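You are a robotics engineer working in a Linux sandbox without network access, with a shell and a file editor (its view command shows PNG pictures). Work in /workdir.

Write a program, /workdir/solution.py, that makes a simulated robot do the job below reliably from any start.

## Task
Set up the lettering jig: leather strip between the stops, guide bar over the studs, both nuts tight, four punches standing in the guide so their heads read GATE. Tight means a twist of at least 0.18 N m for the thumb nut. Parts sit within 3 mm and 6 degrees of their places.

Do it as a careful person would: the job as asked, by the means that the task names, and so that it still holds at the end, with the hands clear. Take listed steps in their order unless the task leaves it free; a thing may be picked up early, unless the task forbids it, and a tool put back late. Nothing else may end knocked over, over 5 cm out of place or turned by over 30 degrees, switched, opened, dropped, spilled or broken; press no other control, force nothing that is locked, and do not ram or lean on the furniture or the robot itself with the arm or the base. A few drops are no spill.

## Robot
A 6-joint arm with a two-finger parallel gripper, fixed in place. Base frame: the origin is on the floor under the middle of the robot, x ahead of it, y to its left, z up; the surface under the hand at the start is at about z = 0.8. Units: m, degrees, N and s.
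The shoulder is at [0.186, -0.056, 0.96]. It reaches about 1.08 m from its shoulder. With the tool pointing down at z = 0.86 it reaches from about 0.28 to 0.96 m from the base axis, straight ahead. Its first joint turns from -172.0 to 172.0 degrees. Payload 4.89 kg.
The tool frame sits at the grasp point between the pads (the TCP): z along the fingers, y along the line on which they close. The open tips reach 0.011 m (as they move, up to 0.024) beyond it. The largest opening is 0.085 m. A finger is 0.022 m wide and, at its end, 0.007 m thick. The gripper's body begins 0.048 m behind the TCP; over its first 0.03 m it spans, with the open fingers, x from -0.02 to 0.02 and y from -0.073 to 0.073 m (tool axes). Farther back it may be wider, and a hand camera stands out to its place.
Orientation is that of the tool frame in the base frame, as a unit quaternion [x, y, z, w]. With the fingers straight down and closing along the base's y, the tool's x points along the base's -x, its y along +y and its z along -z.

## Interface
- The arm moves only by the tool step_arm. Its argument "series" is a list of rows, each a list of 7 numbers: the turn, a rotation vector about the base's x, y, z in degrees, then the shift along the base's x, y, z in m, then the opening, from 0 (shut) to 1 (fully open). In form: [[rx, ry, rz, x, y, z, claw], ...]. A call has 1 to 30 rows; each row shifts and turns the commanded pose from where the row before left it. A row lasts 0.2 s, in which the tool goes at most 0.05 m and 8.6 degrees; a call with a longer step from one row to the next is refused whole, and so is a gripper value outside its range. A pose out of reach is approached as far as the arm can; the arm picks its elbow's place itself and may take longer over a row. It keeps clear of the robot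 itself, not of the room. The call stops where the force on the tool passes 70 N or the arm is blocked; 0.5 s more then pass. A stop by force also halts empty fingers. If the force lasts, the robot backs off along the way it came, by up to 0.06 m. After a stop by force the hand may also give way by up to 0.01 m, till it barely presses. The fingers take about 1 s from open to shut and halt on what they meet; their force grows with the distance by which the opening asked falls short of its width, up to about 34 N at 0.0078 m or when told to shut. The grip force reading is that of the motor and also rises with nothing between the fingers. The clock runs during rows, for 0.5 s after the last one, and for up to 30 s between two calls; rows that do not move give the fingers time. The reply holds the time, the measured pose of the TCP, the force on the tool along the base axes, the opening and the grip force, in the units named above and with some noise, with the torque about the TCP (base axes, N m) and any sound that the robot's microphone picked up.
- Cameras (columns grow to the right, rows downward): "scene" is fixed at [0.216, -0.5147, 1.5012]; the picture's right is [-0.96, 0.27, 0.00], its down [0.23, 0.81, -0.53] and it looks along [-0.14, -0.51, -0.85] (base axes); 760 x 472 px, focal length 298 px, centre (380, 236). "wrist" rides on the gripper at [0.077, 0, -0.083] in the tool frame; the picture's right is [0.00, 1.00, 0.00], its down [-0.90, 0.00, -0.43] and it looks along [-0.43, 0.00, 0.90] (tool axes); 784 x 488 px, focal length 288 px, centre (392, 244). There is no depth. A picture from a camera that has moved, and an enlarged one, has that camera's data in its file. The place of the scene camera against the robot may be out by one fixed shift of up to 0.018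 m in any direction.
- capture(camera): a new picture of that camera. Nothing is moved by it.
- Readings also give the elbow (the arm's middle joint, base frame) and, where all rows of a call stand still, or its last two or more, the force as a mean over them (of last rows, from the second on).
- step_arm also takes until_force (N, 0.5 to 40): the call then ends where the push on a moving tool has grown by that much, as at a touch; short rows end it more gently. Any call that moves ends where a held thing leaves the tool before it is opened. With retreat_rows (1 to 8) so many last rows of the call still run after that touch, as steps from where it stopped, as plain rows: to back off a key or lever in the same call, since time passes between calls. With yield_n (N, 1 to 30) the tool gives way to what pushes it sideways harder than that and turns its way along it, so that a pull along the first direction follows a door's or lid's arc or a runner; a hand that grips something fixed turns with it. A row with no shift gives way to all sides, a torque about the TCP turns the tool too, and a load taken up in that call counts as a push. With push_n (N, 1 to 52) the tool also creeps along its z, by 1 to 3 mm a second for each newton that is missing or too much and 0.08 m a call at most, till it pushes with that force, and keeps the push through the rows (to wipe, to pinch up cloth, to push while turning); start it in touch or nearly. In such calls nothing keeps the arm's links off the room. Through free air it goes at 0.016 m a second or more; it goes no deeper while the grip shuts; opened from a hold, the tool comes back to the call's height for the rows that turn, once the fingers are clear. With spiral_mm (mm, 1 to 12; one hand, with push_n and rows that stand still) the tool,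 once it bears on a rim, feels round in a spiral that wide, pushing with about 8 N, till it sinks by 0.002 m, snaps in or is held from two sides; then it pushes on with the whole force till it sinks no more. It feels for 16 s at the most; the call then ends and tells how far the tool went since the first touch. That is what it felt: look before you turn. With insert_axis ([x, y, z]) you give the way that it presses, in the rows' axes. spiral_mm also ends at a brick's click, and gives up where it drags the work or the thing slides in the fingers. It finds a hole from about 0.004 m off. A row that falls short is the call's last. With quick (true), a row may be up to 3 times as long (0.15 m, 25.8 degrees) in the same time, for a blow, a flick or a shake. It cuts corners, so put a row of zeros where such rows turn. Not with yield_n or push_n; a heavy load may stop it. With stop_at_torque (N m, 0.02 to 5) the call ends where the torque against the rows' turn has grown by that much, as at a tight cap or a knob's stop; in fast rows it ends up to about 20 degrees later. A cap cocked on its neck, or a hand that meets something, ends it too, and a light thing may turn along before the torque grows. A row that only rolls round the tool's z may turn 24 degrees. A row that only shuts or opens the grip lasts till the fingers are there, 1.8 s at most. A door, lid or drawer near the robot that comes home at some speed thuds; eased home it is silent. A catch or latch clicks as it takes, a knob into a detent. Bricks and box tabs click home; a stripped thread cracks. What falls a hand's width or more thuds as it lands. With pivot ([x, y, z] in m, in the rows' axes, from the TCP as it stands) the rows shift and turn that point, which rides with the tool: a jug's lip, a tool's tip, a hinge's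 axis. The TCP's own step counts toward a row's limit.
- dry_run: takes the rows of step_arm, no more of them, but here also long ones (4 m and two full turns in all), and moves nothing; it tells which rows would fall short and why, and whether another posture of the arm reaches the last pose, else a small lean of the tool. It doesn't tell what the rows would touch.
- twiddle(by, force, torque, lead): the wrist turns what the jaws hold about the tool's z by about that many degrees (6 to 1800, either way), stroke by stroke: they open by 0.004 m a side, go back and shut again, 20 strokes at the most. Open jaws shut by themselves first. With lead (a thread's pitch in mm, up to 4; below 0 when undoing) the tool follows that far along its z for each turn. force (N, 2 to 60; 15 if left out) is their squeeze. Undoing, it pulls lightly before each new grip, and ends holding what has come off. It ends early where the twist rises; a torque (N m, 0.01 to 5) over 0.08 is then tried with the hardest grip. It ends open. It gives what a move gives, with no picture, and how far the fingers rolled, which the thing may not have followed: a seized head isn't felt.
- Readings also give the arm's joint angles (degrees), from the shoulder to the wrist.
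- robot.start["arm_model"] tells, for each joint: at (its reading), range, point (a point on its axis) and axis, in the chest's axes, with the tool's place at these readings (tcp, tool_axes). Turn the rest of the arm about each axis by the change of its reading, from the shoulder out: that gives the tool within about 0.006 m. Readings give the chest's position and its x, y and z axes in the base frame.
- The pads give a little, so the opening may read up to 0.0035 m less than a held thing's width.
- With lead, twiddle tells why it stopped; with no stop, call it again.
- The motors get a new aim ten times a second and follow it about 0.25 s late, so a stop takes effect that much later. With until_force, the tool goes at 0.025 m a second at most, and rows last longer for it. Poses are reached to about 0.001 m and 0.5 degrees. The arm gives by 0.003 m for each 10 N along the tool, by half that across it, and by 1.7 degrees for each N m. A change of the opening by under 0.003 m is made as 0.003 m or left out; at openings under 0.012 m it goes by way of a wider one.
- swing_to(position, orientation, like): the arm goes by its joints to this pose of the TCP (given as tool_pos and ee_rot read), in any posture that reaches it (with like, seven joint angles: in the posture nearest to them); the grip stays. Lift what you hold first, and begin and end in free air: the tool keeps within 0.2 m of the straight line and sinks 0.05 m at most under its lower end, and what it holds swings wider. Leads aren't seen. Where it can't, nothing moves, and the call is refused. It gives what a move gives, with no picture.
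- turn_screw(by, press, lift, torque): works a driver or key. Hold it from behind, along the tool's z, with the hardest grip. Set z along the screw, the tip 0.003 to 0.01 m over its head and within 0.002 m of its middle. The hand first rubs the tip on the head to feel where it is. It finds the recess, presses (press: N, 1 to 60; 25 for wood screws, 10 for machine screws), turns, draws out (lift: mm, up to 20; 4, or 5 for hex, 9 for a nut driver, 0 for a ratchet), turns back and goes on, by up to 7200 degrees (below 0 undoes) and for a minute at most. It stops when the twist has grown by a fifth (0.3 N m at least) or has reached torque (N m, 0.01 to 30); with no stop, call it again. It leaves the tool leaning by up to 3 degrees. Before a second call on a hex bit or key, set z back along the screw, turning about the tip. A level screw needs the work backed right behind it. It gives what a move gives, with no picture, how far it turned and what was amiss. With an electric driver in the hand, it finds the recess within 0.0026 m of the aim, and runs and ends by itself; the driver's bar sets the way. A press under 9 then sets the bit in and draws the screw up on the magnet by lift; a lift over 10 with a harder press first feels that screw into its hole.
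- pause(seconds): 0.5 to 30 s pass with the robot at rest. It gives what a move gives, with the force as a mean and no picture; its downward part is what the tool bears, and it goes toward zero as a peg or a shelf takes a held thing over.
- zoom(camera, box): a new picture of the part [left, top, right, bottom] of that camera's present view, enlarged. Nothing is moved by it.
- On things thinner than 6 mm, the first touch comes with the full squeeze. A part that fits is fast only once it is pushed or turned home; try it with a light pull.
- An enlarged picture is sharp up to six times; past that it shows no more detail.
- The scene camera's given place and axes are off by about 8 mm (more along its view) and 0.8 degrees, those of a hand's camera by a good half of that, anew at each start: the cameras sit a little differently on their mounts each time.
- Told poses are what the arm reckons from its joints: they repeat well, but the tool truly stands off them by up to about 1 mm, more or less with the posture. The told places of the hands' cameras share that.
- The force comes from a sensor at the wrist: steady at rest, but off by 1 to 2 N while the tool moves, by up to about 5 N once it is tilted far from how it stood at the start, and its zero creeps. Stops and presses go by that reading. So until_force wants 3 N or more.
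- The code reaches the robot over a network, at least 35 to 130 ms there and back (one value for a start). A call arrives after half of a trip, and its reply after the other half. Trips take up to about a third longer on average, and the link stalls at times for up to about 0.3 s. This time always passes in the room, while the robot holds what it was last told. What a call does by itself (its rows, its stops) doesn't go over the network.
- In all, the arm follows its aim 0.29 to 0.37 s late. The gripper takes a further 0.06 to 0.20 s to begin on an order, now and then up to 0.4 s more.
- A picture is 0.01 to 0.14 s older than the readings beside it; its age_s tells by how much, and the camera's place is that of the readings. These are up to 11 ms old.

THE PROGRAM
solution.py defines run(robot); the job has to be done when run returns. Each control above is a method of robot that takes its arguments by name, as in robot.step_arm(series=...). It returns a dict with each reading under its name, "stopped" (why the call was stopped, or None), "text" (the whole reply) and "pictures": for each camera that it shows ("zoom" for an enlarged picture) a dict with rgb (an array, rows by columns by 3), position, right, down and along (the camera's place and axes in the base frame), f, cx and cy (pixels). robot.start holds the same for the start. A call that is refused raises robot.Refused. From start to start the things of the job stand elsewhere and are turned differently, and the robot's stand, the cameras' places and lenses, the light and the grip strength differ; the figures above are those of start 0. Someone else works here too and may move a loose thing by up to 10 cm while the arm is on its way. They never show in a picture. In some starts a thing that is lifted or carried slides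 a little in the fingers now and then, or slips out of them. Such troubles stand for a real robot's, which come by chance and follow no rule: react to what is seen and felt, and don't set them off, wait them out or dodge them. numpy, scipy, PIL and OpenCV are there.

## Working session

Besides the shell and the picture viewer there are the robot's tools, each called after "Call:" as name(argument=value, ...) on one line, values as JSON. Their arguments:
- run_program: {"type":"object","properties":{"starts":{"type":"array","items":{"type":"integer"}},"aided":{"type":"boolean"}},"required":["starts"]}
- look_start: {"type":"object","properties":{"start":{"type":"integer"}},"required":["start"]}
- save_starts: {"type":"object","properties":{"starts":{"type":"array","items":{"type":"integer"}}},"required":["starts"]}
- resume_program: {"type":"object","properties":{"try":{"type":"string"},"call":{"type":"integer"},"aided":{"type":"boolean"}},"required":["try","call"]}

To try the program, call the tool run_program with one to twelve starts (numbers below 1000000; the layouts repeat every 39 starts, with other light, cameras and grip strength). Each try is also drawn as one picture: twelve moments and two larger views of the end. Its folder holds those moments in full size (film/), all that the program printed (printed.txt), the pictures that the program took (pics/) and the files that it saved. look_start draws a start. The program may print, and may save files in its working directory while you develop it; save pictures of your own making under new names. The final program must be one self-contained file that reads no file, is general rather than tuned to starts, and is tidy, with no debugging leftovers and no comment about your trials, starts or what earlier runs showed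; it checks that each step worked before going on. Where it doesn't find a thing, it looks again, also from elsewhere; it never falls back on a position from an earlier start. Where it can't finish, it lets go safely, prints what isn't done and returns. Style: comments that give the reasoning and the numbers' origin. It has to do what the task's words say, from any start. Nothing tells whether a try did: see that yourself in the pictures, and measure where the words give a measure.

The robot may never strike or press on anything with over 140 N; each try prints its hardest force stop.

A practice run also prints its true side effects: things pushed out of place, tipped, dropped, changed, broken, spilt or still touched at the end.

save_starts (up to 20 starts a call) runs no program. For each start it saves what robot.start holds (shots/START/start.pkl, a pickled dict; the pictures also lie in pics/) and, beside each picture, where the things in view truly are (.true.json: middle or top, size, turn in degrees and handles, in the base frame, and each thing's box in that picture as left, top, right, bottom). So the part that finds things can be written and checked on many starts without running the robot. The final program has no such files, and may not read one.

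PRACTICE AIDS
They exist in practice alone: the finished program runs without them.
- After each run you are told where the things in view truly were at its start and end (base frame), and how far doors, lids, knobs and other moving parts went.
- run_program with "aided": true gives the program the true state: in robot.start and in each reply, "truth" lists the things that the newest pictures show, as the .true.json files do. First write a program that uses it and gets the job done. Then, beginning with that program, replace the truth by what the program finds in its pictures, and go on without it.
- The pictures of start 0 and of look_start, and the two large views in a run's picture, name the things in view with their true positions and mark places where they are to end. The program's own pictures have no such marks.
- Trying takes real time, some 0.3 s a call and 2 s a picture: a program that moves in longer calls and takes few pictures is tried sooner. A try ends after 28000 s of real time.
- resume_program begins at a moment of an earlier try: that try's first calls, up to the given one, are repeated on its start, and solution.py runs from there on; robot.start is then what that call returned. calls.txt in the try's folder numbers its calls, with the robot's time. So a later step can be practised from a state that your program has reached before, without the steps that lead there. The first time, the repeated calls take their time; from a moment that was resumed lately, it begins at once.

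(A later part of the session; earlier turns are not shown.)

```bash
cd /workdir && cat src/f_handle.py
```

```text
# ---------------------------------------------------------------- handling parts

# The grip in which an upright part fits between the stops, nuts and punches: its width between
# the pads, the fingertips' height over its underside, how far from its middle they may sit
# (all mm), and how far the hand may lean.
Grip = namedtuple("Grip", "width tips offsets lean", defaults=((0,), 0))
GRIPS = {A_STRIP: Grip(31, -1.5, (0, 12, -12, 25, -25)),
         A_BAR: Grip(30, 4, (0, 12, -12, 25, -25, 40, -40)),
         A_NUT: Grip(27, 4.5),
         A_PUNCH: Grip(14, 30, lean=25)}
# With its tips on the desk the hand can lean so far with the camera under it, and so far the
# other way: together the quarter turn that a toppled part needs.
TUMBLE_LEANS = (35, 55)
# How far (mm) the pads then reach past the part's middle towards the side that goes down:
# on a nut to 1 mm from that side, on a punch so that they hold it over its weight.
TUMBLE_REACHES = {(A_PUNCH, 1): 8, (A_NUT, 1): 9.7, (A_NUT, 2): 12}

# `part` is the part's pose; a working grasp is one in which it can go to its seat.
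Grasp = namedtuple("Grasp", "tool width part working slack", defaults=(0.012,))


def tool_on(T, grip, along=0.0, lean=0.0):
    """The tool's pose on a part that rests in the frame T, leant about the line on which
    the pads close. The pads are 22 mm wide: the further they lean, the nearer to the
    middle comes their lower corner."""
    a = np.radians(lean)
    beyond = 11 * np.sign(a) * (np.cos(a) - np.cos(2 * a))
    return (T @ shift((along - beyond) * MM, 0, (grip.tips + 11 * abs(np.sin(a))) * MM)
            @ turn(ry=lean) @ turn(rx=180) @ shift(z=-tip_reach(grip.width * MM)))


def levelled(T):
    """A tilt that is within the error of measuring is none."""
    return flat(T[:3, 3], yaw_of(T)) if tilt_of(T) < 3 else T


def stance(seen):
    """The number of the rest that a part is nearest to, and the frame in which it has that rest.
    A punch that leans far counts as lying, for it may be head down."""
    shape, T = seen
    rest = min(round(tilt_of(T) / 90), len(shape.rests) - 1)
    if shape is A_PUNCH:
        rest = int(not upright(seen))
    spins = range(0, 360, shape.period or 3) if rest == 1 else [0]
    return rest, min((T @ turn(rz=spin) @ inv(shape.rests[rest]) for spin in spins), key=tilt_of)


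def working_grasps(seen):
    """The ways to take a part in its grip, each with a cost for its offset and lean."""
    grip, T, is_round = GRIPS[seen.shape], levelled(seen.pose), not seen.shape.period
    for spin, along, lean in itertools.product(
            range(0, 360, 15 if is_round else 180) if upright(seen) else (),
            grip.offsets, range(-grip.lean, grip.lean + 1, 5)):
        tool = tool_on(T @ turn(rz=spin), grip, along, lean)
        yield (0.1 * abs(along) + 0.15 * abs(lean) + 0.05 * (180 - tilt_of(tool)),
               Grasp(tool, grip.width * MM, T @ turn(rz=spin * is_round), True))


def pinches(seen):
    """The ways to take a part that lies anyhow, with pads that close along a level line.
    It costs where they bite little, sit far from its middle or stand askew to its faces."""
    body, normals, (_, resting) = solid(seen), normals_of(seen), stance(seen)
    yaws = {round(bearing(side * n)) for n in normals if abs(n[2]) < 0.9 for side in (1, -1)}
    for yaw, lean in itertools.product(yaws, range(-30, 31, 10)):
        frame = downward(middle_of(seen), yaw) @ turn(ry=lean)
        x, y, z = carry(inv(frame), body).T / MM
        askew = np.degrees(np.arccos(min(np.abs(normals @ frame[:3, 1]).max(), 1)))
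        awkward = 0.2 * askew + 0.05 * abs(lean) + 0.1 * (180 - tilt_of(inv(resting) @ frame))
        width, stride = np.ptp(y) * MM, max(np.ptp(x) / 14, 4)
        for along in np.arange(-7, 8) * stride if width < MAX_OPENING - 0.012 else ():
            # How deep the tips must go to get to the outermost points on both sides.
            depth = max(np.min(z + 0.5 * np.abs(x - along), initial=np.inf,
                               where=flank & (np.abs(x - along) < 7))
                        for flank in (y < y.min() + 0.7, y > y.max() - 0.7))
            for bite, risk in ((11, 0), (8, 2), (5, 5), (3, 10)) if depth < np.inf else ():
                tool = frame @ shift(along * MM, 0, (depth + bite) * MM - tip_reach(width))
                yield (risk + awkward + 0.2 * abs(along) + 100 * width,
                       Grasp(tool, width, seen.pose, False))


def squeezed(seen, across, width):
    """A part between pads that have closed to this width: as it lay, or with a face turned
    square to them. Gives that pose; None if it is not the part that they hold."""
    turns = sorted((swing(n * np.copysign(1, n @ across), across) for n in normals_of(seen)),
                   key=np.linalg.norm)[:2 if seen.shape.period else 1]
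    poses = [about(middle_of(seen), turn(*by)) @ seen.pose for by in [np.zeros(3)] + turns
             if np.linalg.norm(by) < 70]
    misses = np.abs([np.ptp(solid(Seen(seen.shape, T)) @ across) - width for T in poses])
    return poses[np.argmax(misses < misses.min() + MM)] if misses.min() < 0.003 else None


class Clearing:
    """Rates places on the desk for letting go of a part with the tool at `release` from the
    place and, if it is toppled, for turning it over there. A place is a level frame; the
    hand leans along its x."""

    HAND = filled(hand_boxes(0.04), 0.02)
    JOINT = filled([block(60, 60, -60, -65)], 0.02)     # the underside of a wrist joint

    def __init__(self, seen, release, obstacles, desk):
        heights = relief(obstacles, DESK - 0.012)
        self.ground, self.low = widened(heights, 3) + 0.008, desk.low
        rest, _ = stance(seen)
        self.tools = [tool_on(np.eye(4), Grip(27, 1), 0, lean)
                      for lean in (TUMBLE_LEANS[0], -TUMBLE_LEANS[1]) if rest]
        self.footprint = filled(placed(seen.shape.rests[rest], seen.shape.boxes), 0.02)
        bare = desk.bare & (heights < DESK)
        if release is None:     # it lies on the desk, and the map may show it
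            bare |= (room_in(relief(bulk(seen)) < DESK + MM) < 0.02) & (heights < DESK)
        else:
            self.tools.append(release)
        # The fingers want 4 cm beside the part. Within 9 cm of the edge it could fall off,
        # and from 21 cm back on, the hand comes near the machines and pencils.
        self.costs = (0.04 / room_in(bare).clip(MM, 0.04) + 2 * 0.09 / desk.depth.clip(MM, 0.09)
                      + 40 * (desk.depth - 0.21).clip(0)
                      + np.linalg.norm(PLAN - middle_of(seen), axis=2))

    def cost(self, place):
        cost = self.costs[cells_of(carry(place, self.footprint))].max()
        for tool in place @ self.tools:
            p = posture(tool)
            for points in carry(tool, self.HAND), (p.wrist[:, None] + self.JOINT).reshape(-1, 3):
                cells = cells_of(points)
                cost += 1 - self.low[cells].mean() + 20 * (points[:, 2] < self.ground[cells]).any()
            # With over half a metre to spare the arm is folded against the robot's stand.
            cost += 20 * (not is_easy(p) or p.spare > 0.5) + 0.1 * max(abs(p.first) - 102, 0)
            cost += 0.0005 * abs(p.last) + 0.005 * max(abs(p.last) - 120, 0)
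        return cost

    def best(self):
        spots, floors = PLAN[::4, ::4].reshape(-1, 3), self.costs[::4, ::4].ravel()
        best = np.inf, None
        for k in np.argsort(floors)[:400]:
            for yaw in range(0, 360, 15) if floors[k] < best[0] else ():
                place = flat(spots[k], yaw)
                best = min(best, (self.cost(place), place), key=lambda choice: choice[0])
        return best[1]


class Handler(Bench):
    """Takes parts up, stands them upright and puts them in their seats."""

    def __init__(self, robot):
        super().__init__(robot)
        self.bumps = []         # (a part's middle, a box where the fingertips met something by it)
        self.shunned = []       # boxes on the desk where something has gone wrong
        self.width = None       # of the load, between the pads

    def choose_grasp(self, name, seat=None):
        """The grasp with the most room for the hand, the least lean and an easy wrist;
        if it can be, one in which the part can go to its `seat`."""
        seen = self.where[name]
        near = [b for b in self.obstacles() if apart(b.pose, seen.pose) < 0.25]
        near += [b for at, b in self.bumps if np.linalg.norm(at - middle_of(seen)) < 0.005]
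        # Tips that reach a little too deep stop on the desk in good time.
        near.append(Box(np.eye(4), np.array([-2, -2, 0]), np.array([2, 2, DESK - 0.005])))
        choices = [(cost + 0.3 * (12 - slack) + 14 * (not grasp.working),
                    grasp._replace(slack=slack * MM))
                   for cost, grasp in (*working_grasps(seen), *pinches(seen)) for slack in (12, 7)]
        hands, best = {}, (np.inf, None)
        for cost, grasp in sorted(choices, key=lambda choice: choice[0]):
            if cost > best[0]:
                break
            postures = [posture(grasp.tool), posture(shift(z=0.02) @ grasp.tool)]
            if seat is not None and grasp.working:
                postures.append(posture(shift(z=0.03) @ seat @ inv(grasp.part) @ grasp.tool))
            if not all(map(is_easy, postures)):
                continue
            opening = round(grasp.width + grasp.slack, 3)
            if opening not in hands:
                hands[opening] = np.vstack([filled(finger_boxes(opening), 0.005),
                                            filled(HOUSING, 0.015)])
            crowded = (3 - clearance(carry(grasp.tool, hands[opening]), near) / MM).clip(0)
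            wrist = max(abs(p.last) for p in postures)
            cost += (3 * crowded.max() + 0.1 * crowded.sum()
                     + 0.02 * wrist + 0.1 * max(wrist - 90, 0))
            if cost < best[0]:
                best = cost, grasp
        if best[1] is None:
            raise Trouble(f"the {name} is out of reach")
        return best[1]

    def reach_down(self, name, tool, opening):
        hand = self.hand
        self.travel(tool)
        hand.set_opening(opening)
        if not hand.sink(tool):
            for pad in finger_boxes(opening)[::3]:      # it is under one of them
                tip = hand.pose @ shift(0, (pad.lo[1] + pad.hi[1]) / 2, pad.hi[2])
                column = block(10, 3, 0, -80)._replace(pose=flat(tip[:3, 3], yaw_of(tip)))
                self.bumps.append((middle_of(self.where[name]), column))
            raise Trouble("the fingers met something on the way down")

    def take(self, name, grasp):
        hand, seen = self.hand, Seen(SHAPES[name], grasp.part)
        self.fresh -= {name, "jig"}
        self.reach_down(name, grasp.tool, grasp.width + grasp.slack)
        hand.set_opening(0)
        part = squeezed(seen, grasp.tool[:3, 1], hand.opening)
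        if part is None:
            width = hand.opening
            hand.set_opening(grasp.width + grasp.slack)
            raise Trouble(f"the fingers closed to {width / MM:.0f} mm")
        # The pads draw the part to their middle.
        x, _, z = carry(inv(hand.pose), grasp.tool[:3, 3])
        self.load, self.width = name, hand.opening
        self.held = shift(x, 0, z) @ inv(grasp.tool) @ (grasp.part if grasp.working else part)
        self.taken.add(name)

    def let_go(self):
        hand = self.hand
        self.where[self.load], self.load = self.carried(hand.pose), None
        aslant = abs(hand.pose[2, 1]) > 0.1
        if aslant:      # the lower finger needs room to open ...
            hand.move(shift(z=0.004) @ hand.aim)
        hand.set_opening(self.width + 0.009)
        if aslant:      # ... and is drawn out from under the part
            hand.move(hand.aim @ shift(z=-0.03), 0.005)
        self.rise()

    def check_load(self):
        """Measures the load again, as it may have slid; gives the picture. The pads leave
        it free only to shift along them and to turn about the line between them."""
        hand = self.hand
        if hand.opening < self.width - 0.003:
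            part = squeezed(self.carried(hand.pose), hand.pose[:3, 1], hand.opening)
            if part is None:
                raise Slip("a part slipped out of the fingers")
            self.width, self.held = hand.opening, inv(hand.pose) @ part
        seen = self.carried(hand.pose)
        view = hand.look(corners(bulk(seen), 0.025))
        views = [view.behind(self.obstacles(*SHAPES))]
        freedom = (np.array([(0.5, 3, 0.5), (3, 0.5, 2)]) @ np.abs(self.held[:3, :3])).ravel()
        pads = carry(hand.pose, [0, 0, tip_reach(hand.opening) - 0.01])
        best = refine(views, seen.shape.body, seen.pose, freedom)
        for enough, sways in ((0.8, (0, -6, 6, -14, 14)), (0.68, range(-80, 81, 10))):
            for sway, x, z in itertools.product(sways if best.support < enough else (),
                                                (0, -5, 5), (0, 4, 9)):
                slid = about(pads, turn(*(sway * hand.pose[:3, 1]))) @ seen.pose
                slid = pose(hand.pose[:3, :3] @ [x * MM, 0, z * MM]) @ slid
                fit = refine(views, seen.shape.body, slid, freedom)
                if fit.support > best.support + 0.03:
                    best = fit
        if best.support > 0.66:
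            self.held = inv(hand.pose) @ best.pose
        return view

    # -- setting parts down and standing them up

    def clearing(self, name, seen, release=None):
        return Clearing(seen, release, self.obstacles(name) + self.shunned, self.desk)

    def set_down(self, seat):
        """Puts the load on the desk, in this pose; lets go only once the desk bears it."""
        hand = self.hand
        self.ferry(seat @ inv(self.held))
        self.check_load()
        goal = self.grounded(seat @ inv(self.held))
        hand.move(shift(z=0.025) @ goal, 0.01)
        if not hand.touch_down(shift(z=-0.012) @ goal):
            raise Trouble("the desk is not felt where it should be")
        self.let_go()

    def grounded(self, tool, lean=60):
        """The tool pose with the load or the fingertips on the desk, righted to this `lean` and
        until the housing is 12 mm clear. The load's weight mends what tilt that leaves."""
        while True:
            foot = lowest(bulk(self.carried(tool)) + placed(tool, finger_boxes(self.width)[::3]))
            if lowest(placed(tool, HOUSING)) > foot + 0.012 and tilt_of(tool) > 180 - lean:
                return shift(z=DESK - foot) @ tool
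            back = 2 * unit(swing(tool[:3, 2], [0, 0, -1]))
            tool = about(middle_of(self.carried(tool)), turn(*back)) @ tool

    def let_down(self):
        """Puts the load on whatever is under it."""
        height = lowest(bulk(self.carried(self.hand.pose))) - DESK
        if self.hand.touch_down(shift(z=-height - 0.01) @ self.hand.aim):
            self.let_go()

    def park(self):
        """Puts the load down in the open, in the rest that it is nearest to."""
        seen = self.carried(self.hand.pose)
        _, frame = stance(seen)
        # A bar on its side falls flat from 31 degrees on, so there is no need to lean far.
        release = shift(z=-DESK) @ self.grounded(inv(frame) @ self.hand.pose, 44)
        release = turn(rz=180 * (release[0, 0] < 0)) @ release
        self.set_down(self.clearing(self.load, seen, release).best() @ release @ self.held)

    def find_head(self, letter):
        """Looks at both ends of a lying punch; its head is the one with the white label."""
        T, ends = self.where[letter].pose, []
        for end in (T, T @ A_PUNCH.flip):
            head, out = carry(end, A_PUNCH.top), bearing(end[:3, 2])
            self.face(head + 0.03 * heading(out), out, 0.2)
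            view = self.hand.look(head + corners([block(12, 12, 12, -12)]))
            if read_letter(view, end)[0]:
                ends.append((np.median(view.colours(carry(end, A_PUNCH.face))), len(ends), end))
        if not ends:
            raise Trouble("neither end of a fallen punch shows a letter")
        self.where[letter] = Seen(A_PUNCH, max(ends)[2])

    def tumble(self, name, parked):
        """Turns a toppled part a quarter turn towards upright, if it lies flat on the desk,
        where it was `parked` or about as well in the open; gives whether it did."""
        shape = SHAPES[name]
        rest, frame = stance(self.where[name])
        if rest == 0 or tilt_of(frame) > 8 or frame[2, 3] > DESK + 0.003:
            return False
        clearing = self.clearing(name, self.where[name])
        place = min((flat((*frame[:2, 3], DESK), yaw_of(frame) + turned)
                     for turned in range(0, 360, 180 if rest == 1 else 15)), key=clearing.cost)
        if not parked and clearing.cost(place) > clearing.cost(clearing.best()) + 0.4:
            return False
        if shape is A_PUNCH:
            self.find_head(name)
        # The hand first leans towards the end that comes up, which is made the frame's x.
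        back = int(rest == 1 and self.where[name].pose[:3, 2] @ place[:3, 0] < 0)
        frame, lean = place @ turn(rz=180 * back), TUMBLE_LEANS[back]
        width = GRIPS[shape].width * MM
        across, up, _ = 11 * heading(lean)      # from the middle of a tip to its corners
        tool = (frame @ shift((across - TUMBLE_REACHES[shape, rest]) * MM, 0, (up + 1) * MM)
                @ turn(ry=lean) @ downward((0, 0, tip_reach(width)), 180 * back))
        self.take(name, Grasp(tool, width, frame @ shape.rests[rest], False))
        self.set_down(frame @ shape.rests[rest - 1])
        return True

    def fetch(self, name, seat=None):
        """Gets a part into the fingers in a working grasp. One that is toppled, or hemmed
        in, is first moved into the open and stood upright."""
        put = None
        for _ in range(7):
            middle = middle_of(self.locate(name))
            if not self.tumble(name, put is not None and np.linalg.norm(middle - put) < 0.01):
                grasp = self.choose_grasp(name, seat)
                self.take(name, grasp)
                if grasp.working:
                    return
                self.park()
            put = middle_of(self.where[name])
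        raise Trouble(f"the {name} does not stay upright")

    # -- seating parts

    def tool_for(self, seat):
        """The tool pose that has the load in this seat."""
        shape = SHAPES[self.load]
        if shape is not A_PUNCH:
            turned = yaw_for(seat[:3, 3]) + yaw_of(turn(rx=180) @ self.held)
            seat = aligned(seat, turned, shape.period)
        return seat @ inv(self.held)

    def gap(self, seat):
        return (self.hand.pose @ self.held)[2, 3] - seat[2, 3]

    def insert(self, base, place, entry):
        """Lowers the load to `place` in the base's frame and lets go; the last `entry` of
        the way is guided by stops, studs or a socket."""
        hand = self.hand
        for _ in range(3):
            seat = self.where[base].pose @ place
            self.ferry(self.tool_for(seat))
            if hand.feel(shift(z=entry + 0.005) @ self.tool_for(seat)):
                hand.move(shift(z=0.008) @ hand.aim)
            # Load and base in one close picture: the camera's errors cancel.
            view = self.check_load()
            view = view.behind(self.obstacles(base) + bulk(self.carried(hand.pose)))
            shape, T = self.where[base]
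            fit = refine([view], shape.edges, T, (0, 0, 0.2, 0.5, 0.5, 0), (1.2, 0.7, 0.5))
            if fit.support < 0.4:       # little of it shows past the load
                raise Trouble(f"the {base} is no longer where it was")
            self.where[base] = Seen(shape, fit.pose)
            seat = fit.pose @ place
            goal = self.tool_for(seat)
            if not hand.feel(shift(z=entry + 0.003) @ goal):
                hand.settle(hand.aim)
                if self.lower(goal, seat, entry):
                    self.let_go()
                    return
        raise Trouble("it does not go into its place")

    def lower(self, goal, seat, entry):
        """Gives whether the load went home. One that only rubs goes on under a firmer push.
        Where it bears on a rim, or on the shoulder under a stud's thread, the hand feels
        round for the way in."""
        hand = self.hand
        hand.feel(shift(z=-0.003) @ goal, 5, 0.002)
        if self.gap(seat) > 0.004:
            hand.feel(shift(z=-0.003 - self.gap(seat)) @ hand.aim, 10, 0.002)
        if self.gap(seat) > 0.004 and entry > 0.008:
            hand.step([np.zeros(6)] * 5, push_n=8, spiral_mm=2.5, insert_axis=[0, 0, -1])
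        return self.gap(seat) < 0.004
```

```bash
cd /workdir && cat src/g_job.py src/z_dev.py x_d.py
```

```text
# ---------------------------------------------------------------- the job

NUT_SEAT = BAR_SEAT + BAR[2]    # mm over the desk; the thread takes some 6.5 mm above that
THREAD_START = NUT_SEAT + 6.5
PITCH = 1.1                     # mm, as the nuts sink
SNUG = 0.08                     # N m; a free nut runs at 0.03
TIGHT = 0.30                    # N m, well over the 0.18 asked, as the reading wavers by 0.05
STUDS = dict(zip(NUTS, (-STUD_X, STUD_X)))

STAGES = ("leather strip between the stops", "guide bar over the studs", "both nuts tight",
          "punches in the guide, reading GATE")

Offset = namedtuple("Offset", "aside up turned tilted")


def offset(T, place, period):
    """How far pose T is from its place: mm sideways, mm up, degrees turned and tilted."""
    off = inv(place) @ T
    return Offset(np.hypot(*off[:2, 3]) / MM, off[2, 3] / MM,
                  abs(wrap(yaw_of(off), period)) if period else 0.0, tilt_of(off))


class Job(Handler):

    def __init__(self, robot):
        super().__init__(robot)
        self.reading = None     # the way in which the word runs, as a yaw
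        self.started = set()    # nuts that have been turned on their studs
        self.tight = False
        self.stage = 0          # how many of the STAGES have been seen to be done

    def search(self, name):
        """Under the nuts the bar can only be on the jig. Punches mirror its blue and hide it."""
        if name == "bar" and self.started and "jig" in self.where:
            self.remember("bar", Seen(A_BAR, self.locate("jig").pose @ shift(z=BAR_SEAT * MM)))
        else:
            super().search(name)

    # -- what is done

    def by_the_jig(self, name):
        """Whether a part lies on or against the jig; only then is it measured anew."""
        for look in (self.where.get, self.locate):
            if clearance(filled(bulk(look(name))), bulk(self.locate("jig"))[:1]).min() > 0.03:
                return False
        return True

    def off_seat(self, name, x, z):
        """The offset of a part from the place (mm) in the jig's frame."""
        seen = self.locate(name)
        return offset(seen.pose, self.locate("jig").pose @ shift(x * MM, 0, z * MM),
                      seen.shape.period)

    def strip_is_laid(self):
        if not self.by_the_jig("strip"):
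            return False
        # The pocket leaves it 1.5 mm all round; beyond that it rides on a stop.
        outline = carry(inv(self.locate("jig").pose) @ self.locate("strip").pose,
                        STRIP_TOP[:, :3] * MM) / MM
        over = (np.abs(outline[:, :2]).max(0) - STRIP[:2]).max()
        return over < 1.8 and self.off_seat("strip", 0, PLATE[2]).up < 1.2

    def bar_is_laid(self):
        if not self.by_the_jig("bar"):
            return False
        # Over a strip that rides on a stop it lies 1.5 mm higher and tilts by 4 degrees.
        off = self.off_seat("bar", 0, BAR_SEAT)
        return off.aside < 2.5 and off.up < 1.2 and off.turned < 2 and off.tilted < 2

    def nut_height(self, name):
        """Mm between a nut and its seat on the bar; None if it is not on its stud."""
        if self.by_the_jig(name):
            off = self.off_seat(name, STUDS[name], NUT_SEAT)
            if off.aside < 3 and off.tilted < 10 and off.up < THREAD_START - NUT_SEAT + 2.5:
                return off.up
        return None

    def socket(self, letter):
        """A punch's place in the frame of the bar."""
        bar = self.where["bar"].pose
        if self.reading is None:    # the jig has no front: the word runs as the rack's letters do
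            self.reading = yaw_of(aligned(bar, yaw_of(self.locate(letter).pose), 180))
        return inv(bar) @ aligned(bar, self.reading, 180) @ shift(SOCKETS[WORD.index(letter)] * MM)

    def punch_stands(self, letter):
        if not self.by_the_jig(letter):
            return False
        off = offset(self.locate(letter).pose, self.locate("bar").pose @ self.socket(letter), 360)
        # A label's height is seen to 2 mm only; but so deep in a socket, only the strip holds it.
        return off.aside < 2.5 and off.up < 4 and off.turned < 6 and off.tilted < 6

    def next_step(self):
        """The first step that the things, as they are seen now, still need."""
        for name in SHAPES:
            if name not in self.where:
                self.locate(name)
        if not self.started and not self.bar_is_laid():
            if self.by_the_jig("bar") and self.where["bar"].pose[2, 3] > DESK + 0.003:
                return self.set_aside, "bar"
            self.stage = int(self.strip_is_laid())
            return (self.lay_bar, "bar") if self.stage else (self.lay_strip, "strip")
        self.stage = 3 if self.tight else 2
        if not self.tight:
            for name in NUTS:
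                height = self.nut_height(name)
                if height is None:
                    return self.start_nut, name
                if height > 2.8:
                    return self.run_down, name
            return self.tighten, "nuts"
        # A punch that has strayed onto the jig goes first: it may be in another's way.
        for letter in sorted(WORD, key=self.by_the_jig, reverse=True):
            if not self.punch_stands(letter):
                return self.stand_punch, letter
        self.stage = len(STAGES)
        return None

    # -- the steps

    def lay_strip(self, name):
        self.locate("jig")
        self.fetch(name)
        self.insert("jig", shift(z=PLATE[2] * MM), (STOP_TOP - PLATE[2]) * MM)

    def lay_bar(self, name):
        self.locate("jig")
        self.fetch(name)
        self.insert("jig", shift(z=BAR_SEAT * MM), (STUD_TOP - BAR_SEAT) * MM)

    def set_aside(self, name):
        self.take(name, self.choose_grasp(name))
        self.park()

    def start_nut(self, name):
        self.locate("jig")
        self.fetch(name)
        self.insert("jig", shift(STUDS[name] * MM, 0, THREAD_START * MM),
                    (STUD_TOP - THREAD_START) * MM)

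    def turn_nut(self, name, degrees, torque):
        """Turns a nut on its stud; gives the twist that stopped it and the degrees rolled."""
        hand, grip = self.hand, GRIPS[A_NUT]
        middle = self.where[name].pose[:3, 3]
        self.started.add(name)
        self.fresh -= {name, "jig", "bar"}
        # Strokes of 150 degrees from here keep the camera on the robot's side.
        tool = tool_on(flat(middle, yaw_for(middle, -75 * np.sign(degrees))), grip)
        if apart(hand.pose, tool) > 0.003 or hand.pose[2, 3] > tool[2, 3] + 0.005:
            self.reach_down(name, tool, (grip.width + 12) * MM)
        hand.move(tool)
        hand.settle(tool)
        twist, rolled = hand.twiddle(degrees, torque, PITCH * np.sign(degrees))
        if twist <= SNUG:       # on a tight nut the pads slip round
            sunk = np.sign(degrees) * rolled / 360 * PITCH * MM
            self.where[name] = Seen(A_NUT, shift(z=-sunk) @ self.where[name].pose)
        return twist, rolled

    def run_down(self, name):
        """Brings a nut to about a millimetre over the bar. The studs stand beyond the strip's
        ends, so one nut screwed home alone would rock the bar up at the other end."""
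        left = (self.nut_height(name) - 1.3) / PITCH * 360
        while left > 30:
            twist, rolled = self.turn_nut(name, min(left, 900), TIGHT)
            if twist:
                raise Trouble(f"the {name} sticks on its way down")
            left -= max(rolled, 60)

    def screw_to(self, name, torque):
        for _ in range(4):
            twist, _ = self.turn_nut(name, 720, torque)
            if twist >= min(torque, 0.23):
                return
        raise Trouble(f"the {name} does not come tight")

    def tighten(self, _):
        """The first nut to bear rocks the bar until the other stops it, and so ends too low
        by a sixth of that one's gap (their levers are 21 and 127 mm). Eased off by that
        much, it lets the other come down on a level bar; then both clamp alike."""
        first, second = NUTS
        self.screw_to(second, SNUG)
        self.turn_nut(second, -150, TIGHT)
        self.screw_to(first, SNUG)
        for name in (second, first) * 2:
            self.screw_to(name, TIGHT)
        self.tight = True

    def stand_punch(self, letter):
        bar = self.locate("bar").pose
        place = self.socket(letter)
        self.fetch(letter, bar @ place)
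        self.insert("bar", place, BAR[2] * MM)
        self.fresh.discard("bar")

    # -- the whole

    def note_trouble(self, trouble):
        """Whatever went wrong may have moved anything."""
        self.fresh.clear()
        if isinstance(trouble, Slip):
            if self.load:       # it fell somewhere under the hand
                self.lost[self.load] = middle_of(self.carried(self.hand.pose))
                del self.where[self.load]
                self.load = None
                self.hand.set_opening(self.width + 0.009)
        else:                   # nothing is set down on this spot again
            self.shunned += placed(pose((*self.hand.pose[:2, 3], DESK)), [block(10, 10, 1)])

    def advance(self):
        """Does the next thing that is needed; gives whether there was any."""
        if self.desk is None:
            self.find_bar()
            self.calibrate()
            self.survey()
        if self.load:
            self.park()
        step = self.next_step()
        if step:
            action, name = step
            action(name)
        return step is not None

    def do(self):
        """Works until the job is seen to be done, or the same trouble keeps coming back."""
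        troubles = Counter()
        for _ in range(50):     # a smooth job takes 11 steps
            try:
                if not self.advance():
                    return
            except (Trouble, self.hand.robot.Refused) as trouble:
                print(f"trouble: {trouble}")
                self.note_trouble(trouble)
                troubles[self.stage, str(trouble)] += 1
                if troubles[self.stage, str(trouble)] > (12 if isinstance(trouble, Slip) else 3):
                    return

    def withdraw(self):
        """Leaves the hand empty and clear. A load that finds no open place is let down
        where it is."""
        for release in (self.park, self.let_down):
            with suppress(Trouble, self.hand.robot.Refused):
                if self.load:
                    release()
        with suppress(Trouble, self.hand.robot.Refused):
            self.rise()


def run(robot):
    job = Job(robot)
    job.do()
    job.withdraw()
    if job.stage < len(STAGES):
        print("not done: " + "; ".join(STAGES[job.stage:]))

# ================= DEV =================
import pickle as _pk, traceback as _tb, functools as _ft
np.set_printoptions(suppress=True, linewidth=220, precision=2)
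_LOG=[]; _F=open('dev.txt','w'); _H=[None]
def _d(*a): print(('%6.1f'%_H[0].reply['clock']) if _H[0] else '',*a,file=_F,flush=True)
def ps(T): return f"[{T[0,3]*1e3:.1f} {T[1,3]*1e3:.1f} {T[2,3]*1e3:.1f} y{yaw_of(T):.1f} t{tilt_of(T):.1f}]"
def pv(T): return str(np.r_[Rotation.from_matrix(T[:3,:3]).as_rotvec(degrees=True),T[:3,3]*1e3].round(1))
def _wrap(owner,name,after=None,before=None):
    f=owner[name] if isinstance(owner,dict) else getattr(owner,name)
    @_ft.wraps(f)
    def g(*a,**k):
        if before: before(*a,**k)
        r=f(*a,**k)
        if after: after(r,*a,**k)
        return r
    if isinstance(owner,dict): owner[name]=g
    else: setattr(owner,name,g)
def _sn(s): return [k for k,v in globals().items() if v is s][0]
def _looked(v,self,*a,**k):
    pic=dict(position=v.told[:3,3],right=v.told[:3,0],down=v.told[:3,1],along=v.told[:3,2],f=v.f,cx=v.centre[0]+.5,cy=v.centre[1]+.5,rgb=cv2.imencode('.jpg',v.rgb.astype(np.uint8),[cv2.IMWRITE_JPEG_QUALITY,97,cv2.IMWRITE_JPEG_SAMPLING_FACTOR,cv2.IMWRITE_JPEG_SAMPLING_FACTOR_444])[1])
    _LOG.append(dict(tag=_tb.extract_stack()[-4].name,pic=pic,pose=self.pose,opening=self.opening,mount=self.mount,blockers=[tuple(b) for b in v.blockers],fits=[],truth=getattr(self,'truth',None)))
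    v.idx=len(_LOG)-1
_wrap(Hand,'look',_looked)
def _noted(_,self,r):
    self.reply=r; _H[0]=self
    if 'out of reach' in r['text']: _d('   SHORT',r['text'].split('out of reach')[1].split('\n')[0][34:],ps(self.pose),r['joint angles'])
    if 'truth' in r: self.truth=r['truth']
    if self.stopped: _d('   stop:',self.stopped.replace('stopped in row ','r').replace('the force on the tool changed by as much as was asked','touch').split('; the commanded')[0][:110],ps(self.pose),r['force'],'w%.1f'%(self.opening*1e3))
_wrap(Hand,'note',_noted)
_last=[None]
def _refined(f,views,model,guess,*a,**k):
    if _last[0] is None or f.support>_last[0].support: _last[0]=f
    for v in views:
        if hasattr(v,'idx'): _LOG[v.idx]['fits'].append((model.__name__,guess,f.pose,f.support,[tuple(b) for b in v.blockers]))
    if _tb.extract_stack()[-3].name in('insert','sight'): _d('  refit',[v.idx for v in views],model.__name__,pv(inv(guess)@f.pose),'s%.2f'%f.support,f.seen)
_wrap(globals(),'refine',_refined)
def _m0(*a,**k): _last[0]=None
def _measured(r,views,near,*a,**k):
    f=_last[0]; _d('  meas',[v.idx for v in views],_sn(near.shape),'OK' if r else 'NO',*(() if f is None else (ps(f.pose),'s%.2f'%f.support,f.seen,'d%.1f'%(apart(f.pose,near.pose)*1e3))))
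_wrap(globals(),'measure',_measured,_m0)
_wrap(globals(),'fit_mount',lambda r,*a:_d('mount',pv(r[0]),'%.3f'%r[2]))
_wrap(globals(),'read_letter',lambda r,*a:_d('   letter',r[0],'%.0f'%yaw_of(r[1])))
_wrap(globals(),'offset',lambda r,*a:_d('  offset',np.array(r)))
_wrap(Handler,'check_load',lambda v,s:_d('  held',v.idx,pv(turn(rx=180)@s.held),[round(f[3],2) for f in _LOG[v.idx]['fits']][:1],max([round(f[3],2) for f in _LOG[v.idx]['fits']],default=0)))
_wrap(Handler,'take',lambda r,s,n,g:_d('  took',n,pv(turn(rx=180)@s.held),'w%.1f'%(s.hand.opening*1e3),np.array(posture(g.tool)[:3])*[1,1,1e3],'%.0f+%.0f l%.0f T%.0f'%(g.width*1e3,g.slack*1e3,180-tilt_of(g.tool),tilt_of(g.part)),'' if g.working else 'AUX'))
_wrap(globals(),'measure_fallen',lambda r,v,s,T:(r or _tb.extract_stack()[-3].name=='inspect') and _d('  fallen',[x.idx for x in v],_sn(s),'OK' if r else 'NO',ps(_last[0].pose),'s%.2f'%_last[0].support,_last[0].seen),_m0)
for _n in ('park','find_head','set_down','let_go'): _wrap(Handler,_n,None,lambda s,*a,_n=_n:_d(' >',_n,*[ps(x) if isinstance(x,np.ndarray) else x for x in a],ps(s.carried(s.hand.pose).pose) if s.load else ''))
_wrap(Handler,'lower',lambda r,s,g,seat,e:_d('  lowered',r,'gap %.1f'%(s.gap(seat)*1e3),pv(inv(g)@s.hand.pose)),lambda s,g,seat,e:_d('  hover',pv(inv(g)@s.hand.pose)))
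_wrap(Hand,'twiddle',lambda r,s,*a:_d('  twiddle',np.array(a),r,s.reply['strokes'],ps(s.pose),s.reply['joint angles'][-1]))
def _stepped(r,s,rows,**o):
    if 'push_n' in o: _d('   push:',s.reply['text'].replace('\n',' ')[-260:])
_wrap(Hand,'step',_stepped)
_wrap(Job,'next_step',lambda r,s:_d('==',*((r[0].__name__,r[1]) if r else ('DONE',))))
_wrap(Job,'note_trouble',None,lambda s,t:_d('!!',t,[f.name for f in _tb.extract_tb(t.__traceback__) if f.name!='g'][2:],ps(s.hand.pose)))
_wrap(Bench,'sightings',None,lambda s,n:_d(' search',n))
_wrap(Bench,'rummage',None,lambda s,n,p:_d(' rummage',n,p))
def _loosetest(_,self,*a):
    h=self.hand
    for name in NUTS:
        mid=self.locate(name).pose[:3,3]; tool=tool_on(flat(mid,yaw_for(mid)),GRIPS[A_NUT])
        self.travel(tool); h.set_opening(.04); h.feel(tool); h.settle(tool); h.set_opening(0); out=[]
        for k in range(12):
            h.step([[0,0,4,0,0,0],[0]*6]); out.append('%.2f/%.0f'%(-h.reply['moment'][2],h.opening*1e4-260))
            if h.reply['moment'][2]<-0.25: break
        _d('  LOOSEN',name,'%.2f'%((mid[2]-0.837)*1e3),' '.join(out)); h.aim=h.pose; h.set_opening(.04)
        self.screw_to(name,TIGHT)
LOOSETEST=0
if LOOSETEST: _wrap(Job,'tighten',_loosetest)
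_run=run
def run(robot):
    try: _run(robot)
    except Exception: _d(_tb.format_exc()); print("CRASH")
    finally: _pk.dump((_LOG,robot.start.get('truth')),open('log.pkl','wb'))

# practice harness: lets parts fall near the jig's edges, then the normal program has to recover
_ins=Handler.insert; _rng=[None]; _left={}; TMAX=1150
class _Over(Exception): pass
def _insert(self,base,place,entry):
    h=self.hand; name=self.load
    if _rng[0] is None:
        rng=_rng[0]=np.random.default_rng(int(abs(h.wide.f)*1e3)%100000)
        if rng.random()<0.45: _left.update(strip=5,bar=3)
        else: _left.update({'first nut':int(rng.random()<.5),'second nut':1,'A':int(rng.random()<.5),'T':1,'E':3})
    rng=_rng[0]
    if h.reply['clock']>TMAX: _left.clear()
    if _left.get(name,0)>0:
        _left[name]-=1; jig=self.where['jig'].pose
        goal=self.tool_for(self.where[base].pose@place); seen=self.carried(goal)
        y=rng.uniform(.028,.045) if name in('strip','bar') else rng.uniform(0.008,.04)
        p=carry(jig,[rng.uniform(-.1,.1),y*rng.choice([-1,1]),0]); m=middle_of(seen)
        goal=reachable(shift(*(p-m)[:2])@about(m,turn(rz=rng.normal()*rng.choice([3,15,40])))@goal,goal[:3,3])
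        self.ferry(goal)
        if name in NUTS or (name=='bar' and rng.random()<.6):
            h.move(about(h.aim[:3,3],turn(*(h.aim[:3,0]*rng.choice([-1,1])*rng.uniform(25,45))))@shift(z=.012)@h.aim)
        _d('DROP',name); h.grip=min(1,(self.width+.015)/.085); h.step([np.zeros(6)]); h.set_opening(.085); self.width=.076
        raise Slip('drop')
    _ins(self,base,place,entry)
    if not any(_left.values()): raise _Over
Handler.insert=_insert
def _skip(self,name): self.started.add(name)
_nh=Job.nut_height
Job.nut_height=lambda s,n:(None if _nh(s,n) is None else 0)
def _tight(s,_): s.tight=True; s.started|=set(NUTS)
Job.tighten=_tight
def _run(robot):
    job=Job(robot)
    try: job.do()
    except _Over: _d('== DONE test')
    job.withdraw()
```

```bash
cd /workdir && cat src/b_parts.py
```

```text
# ---------------------------------------------------------------- the parts
# Sizes in mm, measured in enlarged pictures from several sides. A part's frame sits
# in the middle of its underside, x along its length (a punch: along the letter's line).

PLATE = (95, 32, 15)            # half length, half width, top; it stands on 3 mm feet
STOP_TOP = 18.2                 # the brass stops leave a pocket of 108 x 34
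STUD_X, STUD_TOP = 74, 53
STRIP = (52.5, 15.5, 4)
BAR = (90, 15, 18)
SOCKETS, SOCKET = (-39, -13, 13, 39), 7.5   # middles and half width of the square holes
NUT_R, NUT_TOP = 14, 16                     # a knurled wheel ...
HUB_R, NUT_HUB = 7.5, 5.5                   # ... on a narrower hub
PUNCH, DIE = (7, 7, 60), 2.2    # it ends in a narrower die
RACK_FLOOR = 5                  # the punches stand this high in their rack
BAR_SEAT = PLATE[2] + STRIP[2]  # the bar clamps the strip


def line(a, b, step=3.0):
    """Points and directions (rows of six) along an edge, short of its corners."""
    a, b = np.array(a, float), np.array(b, float)
    n = max(int(np.linalg.norm(b - a) / step), 1)
    along = 0.04 + 0.92 * (np.arange(n)[:, None] + 0.5) / n
    return np.hstack([a + (b - a) * along, np.tile(unit(b - a), (n, 1))])


def arc(centre, radius, n, first=0.0, span=360.0):
    a = np.radians(first + span * (np.arange(n) + 0.5) / n)
    out = np.column_stack([np.cos(a), np.sin(a), 0 * a])
    return np.hstack([np.array(centre) + radius * out, np.cross([0, 0, 1], out)])


def rectangle(x0, x1, y0, y1, z, step=3.0):
    corners = [(x0, y0, z), (x1, y0, z), (x1, y1, z), (x0, y1, z)]
    return np.vstack([line(corners[k], corners[(k + 1) % 4], step) for k in range(4)])


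def facing(outline, eye):
    """Where the wall under a counter-clockwise outline is turned to the eye."""
    return (np.cross(outline[:, 3:], [0, 0, 1]) * (eye - outline[:, :3])).sum(1) > 0


def lowered(outline, z):
    outline = outline.copy()
    outline[:, 2] = z
    return outline


def block_edges(half_x, half_y, top, eye, step, inner=True, foot=0.0, rounding=0.0):
    """A block's outline as the eye sees it and, with `inner`, the edges within that."""
    lo, hi = np.array([-half_x, -half_y, foot], float), np.array([half_x, half_y, top], float)
    found = []
    for axis in range(3):
        across = [k for k in range(3) if k != axis]
        for signs in itertools.product((-1, 1), repeat=2):
            out = np.zeros(3)
            out[across] = signs
            a = np.where(out > 0, hi, lo)
            faces = sum((eye[k] - a[k]) * out[k] > 0 for k in across)
            if faces == 1 or (faces == 2 and inner):
                edge = line(a, np.where(np.arange(3) == axis, hi, a), step)
                if faces == 1:      # a rounded edge shows a little inside the sharp one
                    side = unit(np.cross(edge[:, :3] - eye, edge[:, 3:]))
                    edge[:, :3] += rounding * (side * np.sign(side @ out)[:, None] - out)
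                found.append(edge)
    return np.vstack(found)


def flanks(x, radius, z0, z1, eye, step=2.0):
    """The two sides of an upright cylinder at (x, 0), as the eye sees them."""
    centre = np.array([x, 0.0, 0.0])
    out = unit((eye - centre) * [1, 1, 0])
    back = min(radius / np.linalg.norm((eye - centre)[:2]), 1.0)
    side = np.cross([0, 0, 1], out) * np.sqrt(1 - back ** 2)
    feet = [centre + radius * (back * out + s * side) for s in (1, -1)]
    return np.vstack([line(p + [0, 0, z0], p + [0, 0, z1], step) for p in feet])


def stop_outlines():
    """Top edges of the two U-shaped stops: an end bar and two short side bars each."""
    parts = []
    for s in (1, -1):
        parts.append(rectangle(*sorted((54 * s, 59 * s)), -20.5, 20.5, STOP_TOP, 2.0))
        for t in (1, -1):
            side = rectangle(*sorted((38 * s, 54 * s)), *sorted((17 * t, 20.5 * t)), STOP_TOP, 2.0)
            parts.append(side[np.abs(side[:, 0]) < 53.9])
    edges = np.vstack(parts)
    joint = (np.abs(np.abs(edges[:, 0]) - 54) < 0.1) & (np.abs(edges[:, 1]) > 16.5)
    return edges[~joint]


def strip_outline(corner=6.0):
    x, y, z = STRIP[0] - corner, STRIP[1] - corner, STRIP[2]
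    parts = [line((-x, -STRIP[1], z), (x, -STRIP[1], z), 2.0),
             line((STRIP[0], -y, z), (STRIP[0], y, z), 1.0),
             line((x, STRIP[1], z), (-x, STRIP[1], z), 2.0),
             line((-STRIP[0], y, z), (-STRIP[0], -y, z), 1.0)]
    for k, (sx, sy) in enumerate(((1, 1), (-1, 1), (-1, -1), (1, -1))):
        parts.append(arc((sx * x, sy * y, z), corner, 5, 90 * k, 90))
    return np.vstack(parts)


STOPS = stop_outlines()
STRIP_TOP = strip_outline()
BAR_HOLES = np.vstack(
    [rectangle(x - SOCKET, x + SOCKET, -SOCKET, SOCKET, BAR[2], 2.0) for x in SOCKETS]
    + [arc((x, 0, BAR[2]), 3.8, 20) for x in (-STUD_X, STUD_X)])
NUT_BORE = arc((0, 0, NUT_TOP), 3.3, 32)
NUT_RIM = arc((0, 0, NUT_TOP - 0.4), NUT_R - 0.2, 64)
HUB_RIM = arc((0, 0, 0.2), HUB_R - 0.2, 32)
LABEL = rectangle(-6.4, 6.4, -6.4, 6.4, PUNCH[2], 1.0)     # white, on the punch's head


def jig_edges(eye):
    # Brass mirrors the dark plate, so only the stops' far edges are sure to show.
    return np.vstack(
        [block_edges(*PLATE, eye, 3.0, inner=False, foot=3, rounding=1.0),
         STOPS[~facing(STOPS, eye)]]
        + [flanks(x, 3.0, PLATE[2] + 3, STUD_TOP - 2, eye) for x in (-STUD_X, STUD_X)])


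def strip_edges(eye):
    near = facing(STRIP_TOP, eye) == (eye[2] > 0)
    return np.vstack([STRIP_TOP[~near], lowered(STRIP_TOP[near], 0)])


def bar_edges(eye):
    holes = lowered(BAR_HOLES, BAR[2] * (eye[2] > 0))
    return np.vstack([block_edges(*BAR, eye, 3.0)] + [holes] * int(abs(unit(eye)[2]) > 0.2))


def nut_edges(eye):
    near = facing(NUT_RIM, eye)
    sides = flanks(0, NUT_R, NUT_HUB, NUT_TOP, eye)
    if eye[2] > NUT_TOP / 2:
        return np.vstack([sides, NUT_BORE, NUT_RIM[~near], lowered(NUT_RIM[near], NUT_HUB)])
    return np.vstack([sides, lowered(NUT_BORE, 0), HUB_RIM, NUT_RIM[near],
                      lowered(NUT_RIM[~near], NUT_HUB)])


def label_edges(eye):
    return LABEL


def punch_edges(eye):
    return block_edges(*PUNCH, eye, 1.2, foot=DIE, rounding=0.3)


# ---------------------------------------------------------------- fitting edges

Fit = namedtuple("Fit", "pose support seen")
ON_DESK = (0, 0, 5, 10, 10, 0)      # freedom of a pose: degrees about, mm along x, y, z
ANYHOW = (8, 8, 8, 4, 4, 4)


def contrast(step):
    """A change of hue counts more than one of brightness: shadows and grain have little."""
    return np.linalg.norm(step + 1.5 * (step - step.mean(-1, keepdims=True)), axis=-1)


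def in_picture(view, T, edges):
    """Pixel, direction and normal of a model's edge points at pose T."""
    pixel = view.project(carry(T, edges[:, :3] * MM))
    along = unit(view.project(carry(T, (edges[:, :3] + 0.1 * edges[:, 3:]) * MM)) - pixel + 1e-12)
    return pixel, along, along[:, ::-1] * [-1, 1]


def trace(view, T, model, reach):
    """Looks for the model's edges within `reach` mm of where pose T puts them.

    Gives the model's points that are in sight, the edge found for each (a pixel and a
    normal) and whether there was one.
    """
    edges = model(carry(inv(T), view.eye) / MM)
    edges = edges[view.sees(carry(T, edges[:, :3] * MM))]
    local = edges[:, :3] * MM
    if not len(local):
        return local, np.zeros((0, 2)), np.zeros((0, 2)), np.zeros(0, bool)
    pixel, along, normal = in_picture(view, T, edges)
    span = max(reach * MM / view.pixel_size(carry(T, local.mean(0))), 1.5)
    offsets = np.arange(-np.ceil(span) - 1, np.ceil(span) + 1.1, 0.5)
    across = pixel[:, None] + normal[:, None] * offsets[None, :, None]
    profile = np.mean([view.sample(across + k * along[:, None]) for k in (-2, 0, 2)], 0)
    slope = contrast(profile[:, 2:] - profile[:, :-2])
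    before, here, after = slope[:, :-2], slope[:, 1:-1], slope[:, 2:]
    offsets = offsets[2:-2]
    merit = np.sqrt(here) * np.exp(-0.5 * (offsets / span) ** 2)
    merit *= (here >= before) & (here > after) & (here > 4.0)
    best = np.arange(len(local)), merit.argmax(1)
    bend = np.minimum(before[best] - 2 * here[best] + after[best], -1e-6)
    offset = offsets[best[1]] + np.clip(0.25 * (before[best] - after[best]) / bend, -0.3, 0.3)
    return local, pixel + normal * offset[:, None], normal, merit[best] > 0


def solve(residuals, start, freedom, scale):
    """Robust least squares; `freedom` is how far each value may stray from zero."""
    x, freedom = np.array(start, float), np.array(freedom, float)
    free = np.flatnonzero(freedom)
    for _ in range(4):
        r = residuals(x) / scale
        slopes = np.column_stack(
            [(residuals(x + 0.01 * (np.arange(len(x)) == k)) / scale - r) / 0.01 for k in free])
        # Neighbouring points of an edge err alike: ten count as one against `freedom`.
        weighted = slopes.T * (0.1 / (1 + r ** 2))
        prior = 1 / freedom[free] ** 2
        x[free] -= np.linalg.solve(weighted @ slopes + np.diag(prior),
                                   weighted @ r + prior * x[free])
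    return x


def misfit(view, T, traced):
    """Distances (mm) between the model's points at pose T and the edges found for them."""
    local, pixel, normal, found = traced
    if not found.any():
        return np.zeros(0)
    world = carry(T, local[found])
    depth = np.linalg.norm(world - view.eye, axis=1)
    return ((view.project(world) - pixel[found]) * normal[found]).sum(1) * depth / view.f / MM


def support(views, model, T):
    """How clearly (0 to 1) the model's edges show at pose T, and how many points are in sight.

    Edges along the part and across it count half each: wood grain runs only one way.
    """
    marks, ways = [], []
    for view in views:
        edges = model(carry(inv(T), view.eye) / MM)
        edges = edges[view.sees(carry(T, edges[:, :3] * MM))]
        if not len(edges):
            continue
        pixel, along, normal = in_picture(view, T, edges)
        near = max(0.5 * MM / view.pixel_size(T[:3, 3]), 1.0)
        spots = pixel[:, None] + normal[:, None] * np.linspace(-near, near, 5)[None, :, None]
        over, on = (contrast(view.sample(spots + d[:, None]) - view.sample(spots - d[:, None])) ** 2
                    for d in (1.5 * normal, 1.5 * along))
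        # A step of 12 grey levels counts half.
        marks += list(((over - on) / (over + on + 12.0 ** 2)).max(1))
        ways += list(np.abs(edges[:, 3:]) > 0.7)
    if len(marks) < 16:
        return 0.0, 0
    marks, lengthwise = np.array(marks), max(np.transpose(ways), key=sum)
    halves = [marks[half].mean() for half in (lengthwise, ~lengthwise) if half.sum() >= 8]
    return float(np.mean(halves)), len(marks)


def refine(views, model, guess, freedom=ON_DESK, reaches=(3, 2, 1.2, 0.7, 0.5)):
    """Moves the guessed pose until the model's edges lie on those in the views.

    Gives that pose with its support.
    """
    x = np.zeros(6)
    for reach in reaches:
        traces = [trace(v, guess @ nudge(x), model, reach) for v in views]
        if sum(t[3].sum() for t in traces) < 8:
            return Fit(guess, 0.0, 0)
        x = solve(lambda x: np.hstack([misfit(v, guess @ nudge(x), t)
                                       for v, t in zip(views, traces)]),
                  x, freedom, reach / 3)
    T = guess @ nudge(x)
    return Fit(T, *support(views, model, T))


def edge_directions(rgb, half):
    """Edge strength (0 to 1) times doubled direction; `half` grey levels a pixel count half."""
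    rgb = rgb + 1.5 * (rgb - rgb.mean(2, keepdims=True))
    gx, gy = (cv2.Sobel(rgb, cv2.CV_32F, *d, scale=1 / 8) for d in ((1, 0), (0, 1)))
    xx, yy, xy = (gx * gx).sum(2), (gy * gy).sum(2), (gx * gy).sum(2)
    return np.dstack([xx - yy, 2 * xy]) / (xx + yy + half ** 2)[..., None]


def edge_field(view, centre, z, half, cell):
    """The edge directions in the picture laid flat on the level z."""
    steps = np.arange(-int(half / cell), int(half / cell) + 1) * cell
    x, y = np.meshgrid(centre[0] + steps, centre[1] + steps)
    pixels = view.project(np.dstack([x, y, np.full_like(x, z)]))
    shrink = cell / view.pixel_size(np.array([centre[0], centre[1], z]))
    source = cv2.GaussianBlur(view.rgb, (0, 0), max(0.5 * shrink, 0.5))
    plan = cv2.remap(source, np.clip(pixels, -9, 9999).astype(np.float32), None,
                     cv2.INTER_LINEAR, borderMode=cv2.BORDER_REPLICATE)
    return (edge_directions(plan, 8.0) * view.inside(pixels)[..., None]).astype(np.float32), steps


def candidates(view, outline, base, centre, radius, yaws, cell, count=1):
    """The best places within `radius` of `centre` for a level outline, as (score, pose).

    `base` is the height of the part's underside. Turns are tried one by one, shifts all
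    at once by correlation with the picture's edge directions.
    """
    extent = np.linalg.norm(outline[:, :2], axis=1).max() * MM
    rim = int(extent / cell) + 2
    field, steps = edge_field(view, centre, base + outline[:, 2].mean() * MM,
                              radius + (rim + 1) * cell, cell)
    steps = steps[rim:-rim]
    best = np.full((len(steps), len(steps)), -1.0, np.float32)
    best_yaw = np.zeros_like(best)
    for yaw in yaws:
        cells = np.rint(carry(turn(rz=yaw), outline[:, :3]) * MM / cell).astype(int) + rim
        doubled = 2 * (np.arctan2(outline[:, 4], outline[:, 3]) + np.radians(yaw + 90))
        pattern = np.zeros((2 * rim + 1, 2 * rim + 1, 2), np.float32)
        np.add.at(pattern, (cells[:, 1], cells[:, 0]),
                  np.column_stack([np.cos(doubled), np.sin(doubled)]) / len(outline))
        score = cv2.matchTemplate(field, pattern, cv2.TM_CCORR)
        best_yaw[score > best] = yaw
        best = np.maximum(best, score)
    found = []
    for _ in range(count):
        row, column = np.unravel_index(best.argmax(), best.shape)
        at = (centre[0] + steps[column], centre[1] + steps[row], base)
        found.append((float(best[row, column]), flat(at, best_yaw[row, column])))
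        cv2.circle(best, (int(column), int(row)), int(min(extent, 0.02) / cell), -1.0, -1)
    return found


def fit_mount(views, model, singles):
    """The camera's error on its mount, from views of one standing part from all sides.

    `singles` holds the part's pose as each view alone has it. Gives the error, the part's
    pose and the median misfit (mm).
    """
    x, guess = np.zeros(12), flat((*singles[0][:2, 3], DESK), yaw_of(singles[0]))

    def apply(x):
        for view in views:
            view.camera = view.told @ nudge(x[:6])
        return guess @ nudge(x[6:])

    def residuals(x):
        T = apply(x)
        return np.hstack([misfit(v, T, t) for v, t in zip(views, traces)])

    traces = [trace(view, single, model, 0.7) for view, single in zip(views, singles)]
    freedom = (1.5, 1.5, 1.5, 8, 8, 8) + ON_DESK
    for scale in (5, 1, 0.3):
        x = solve(residuals, x, freedom, scale)
    for reach in (1.0, 0.7):
        T = apply(x)
        traces = [trace(v, T, model, reach) for v in views]
        x = solve(residuals, x, freedom, reach / 3)
    return nudge(x[:6]), apply(x), float(np.median(np.abs(residuals(x))))
```

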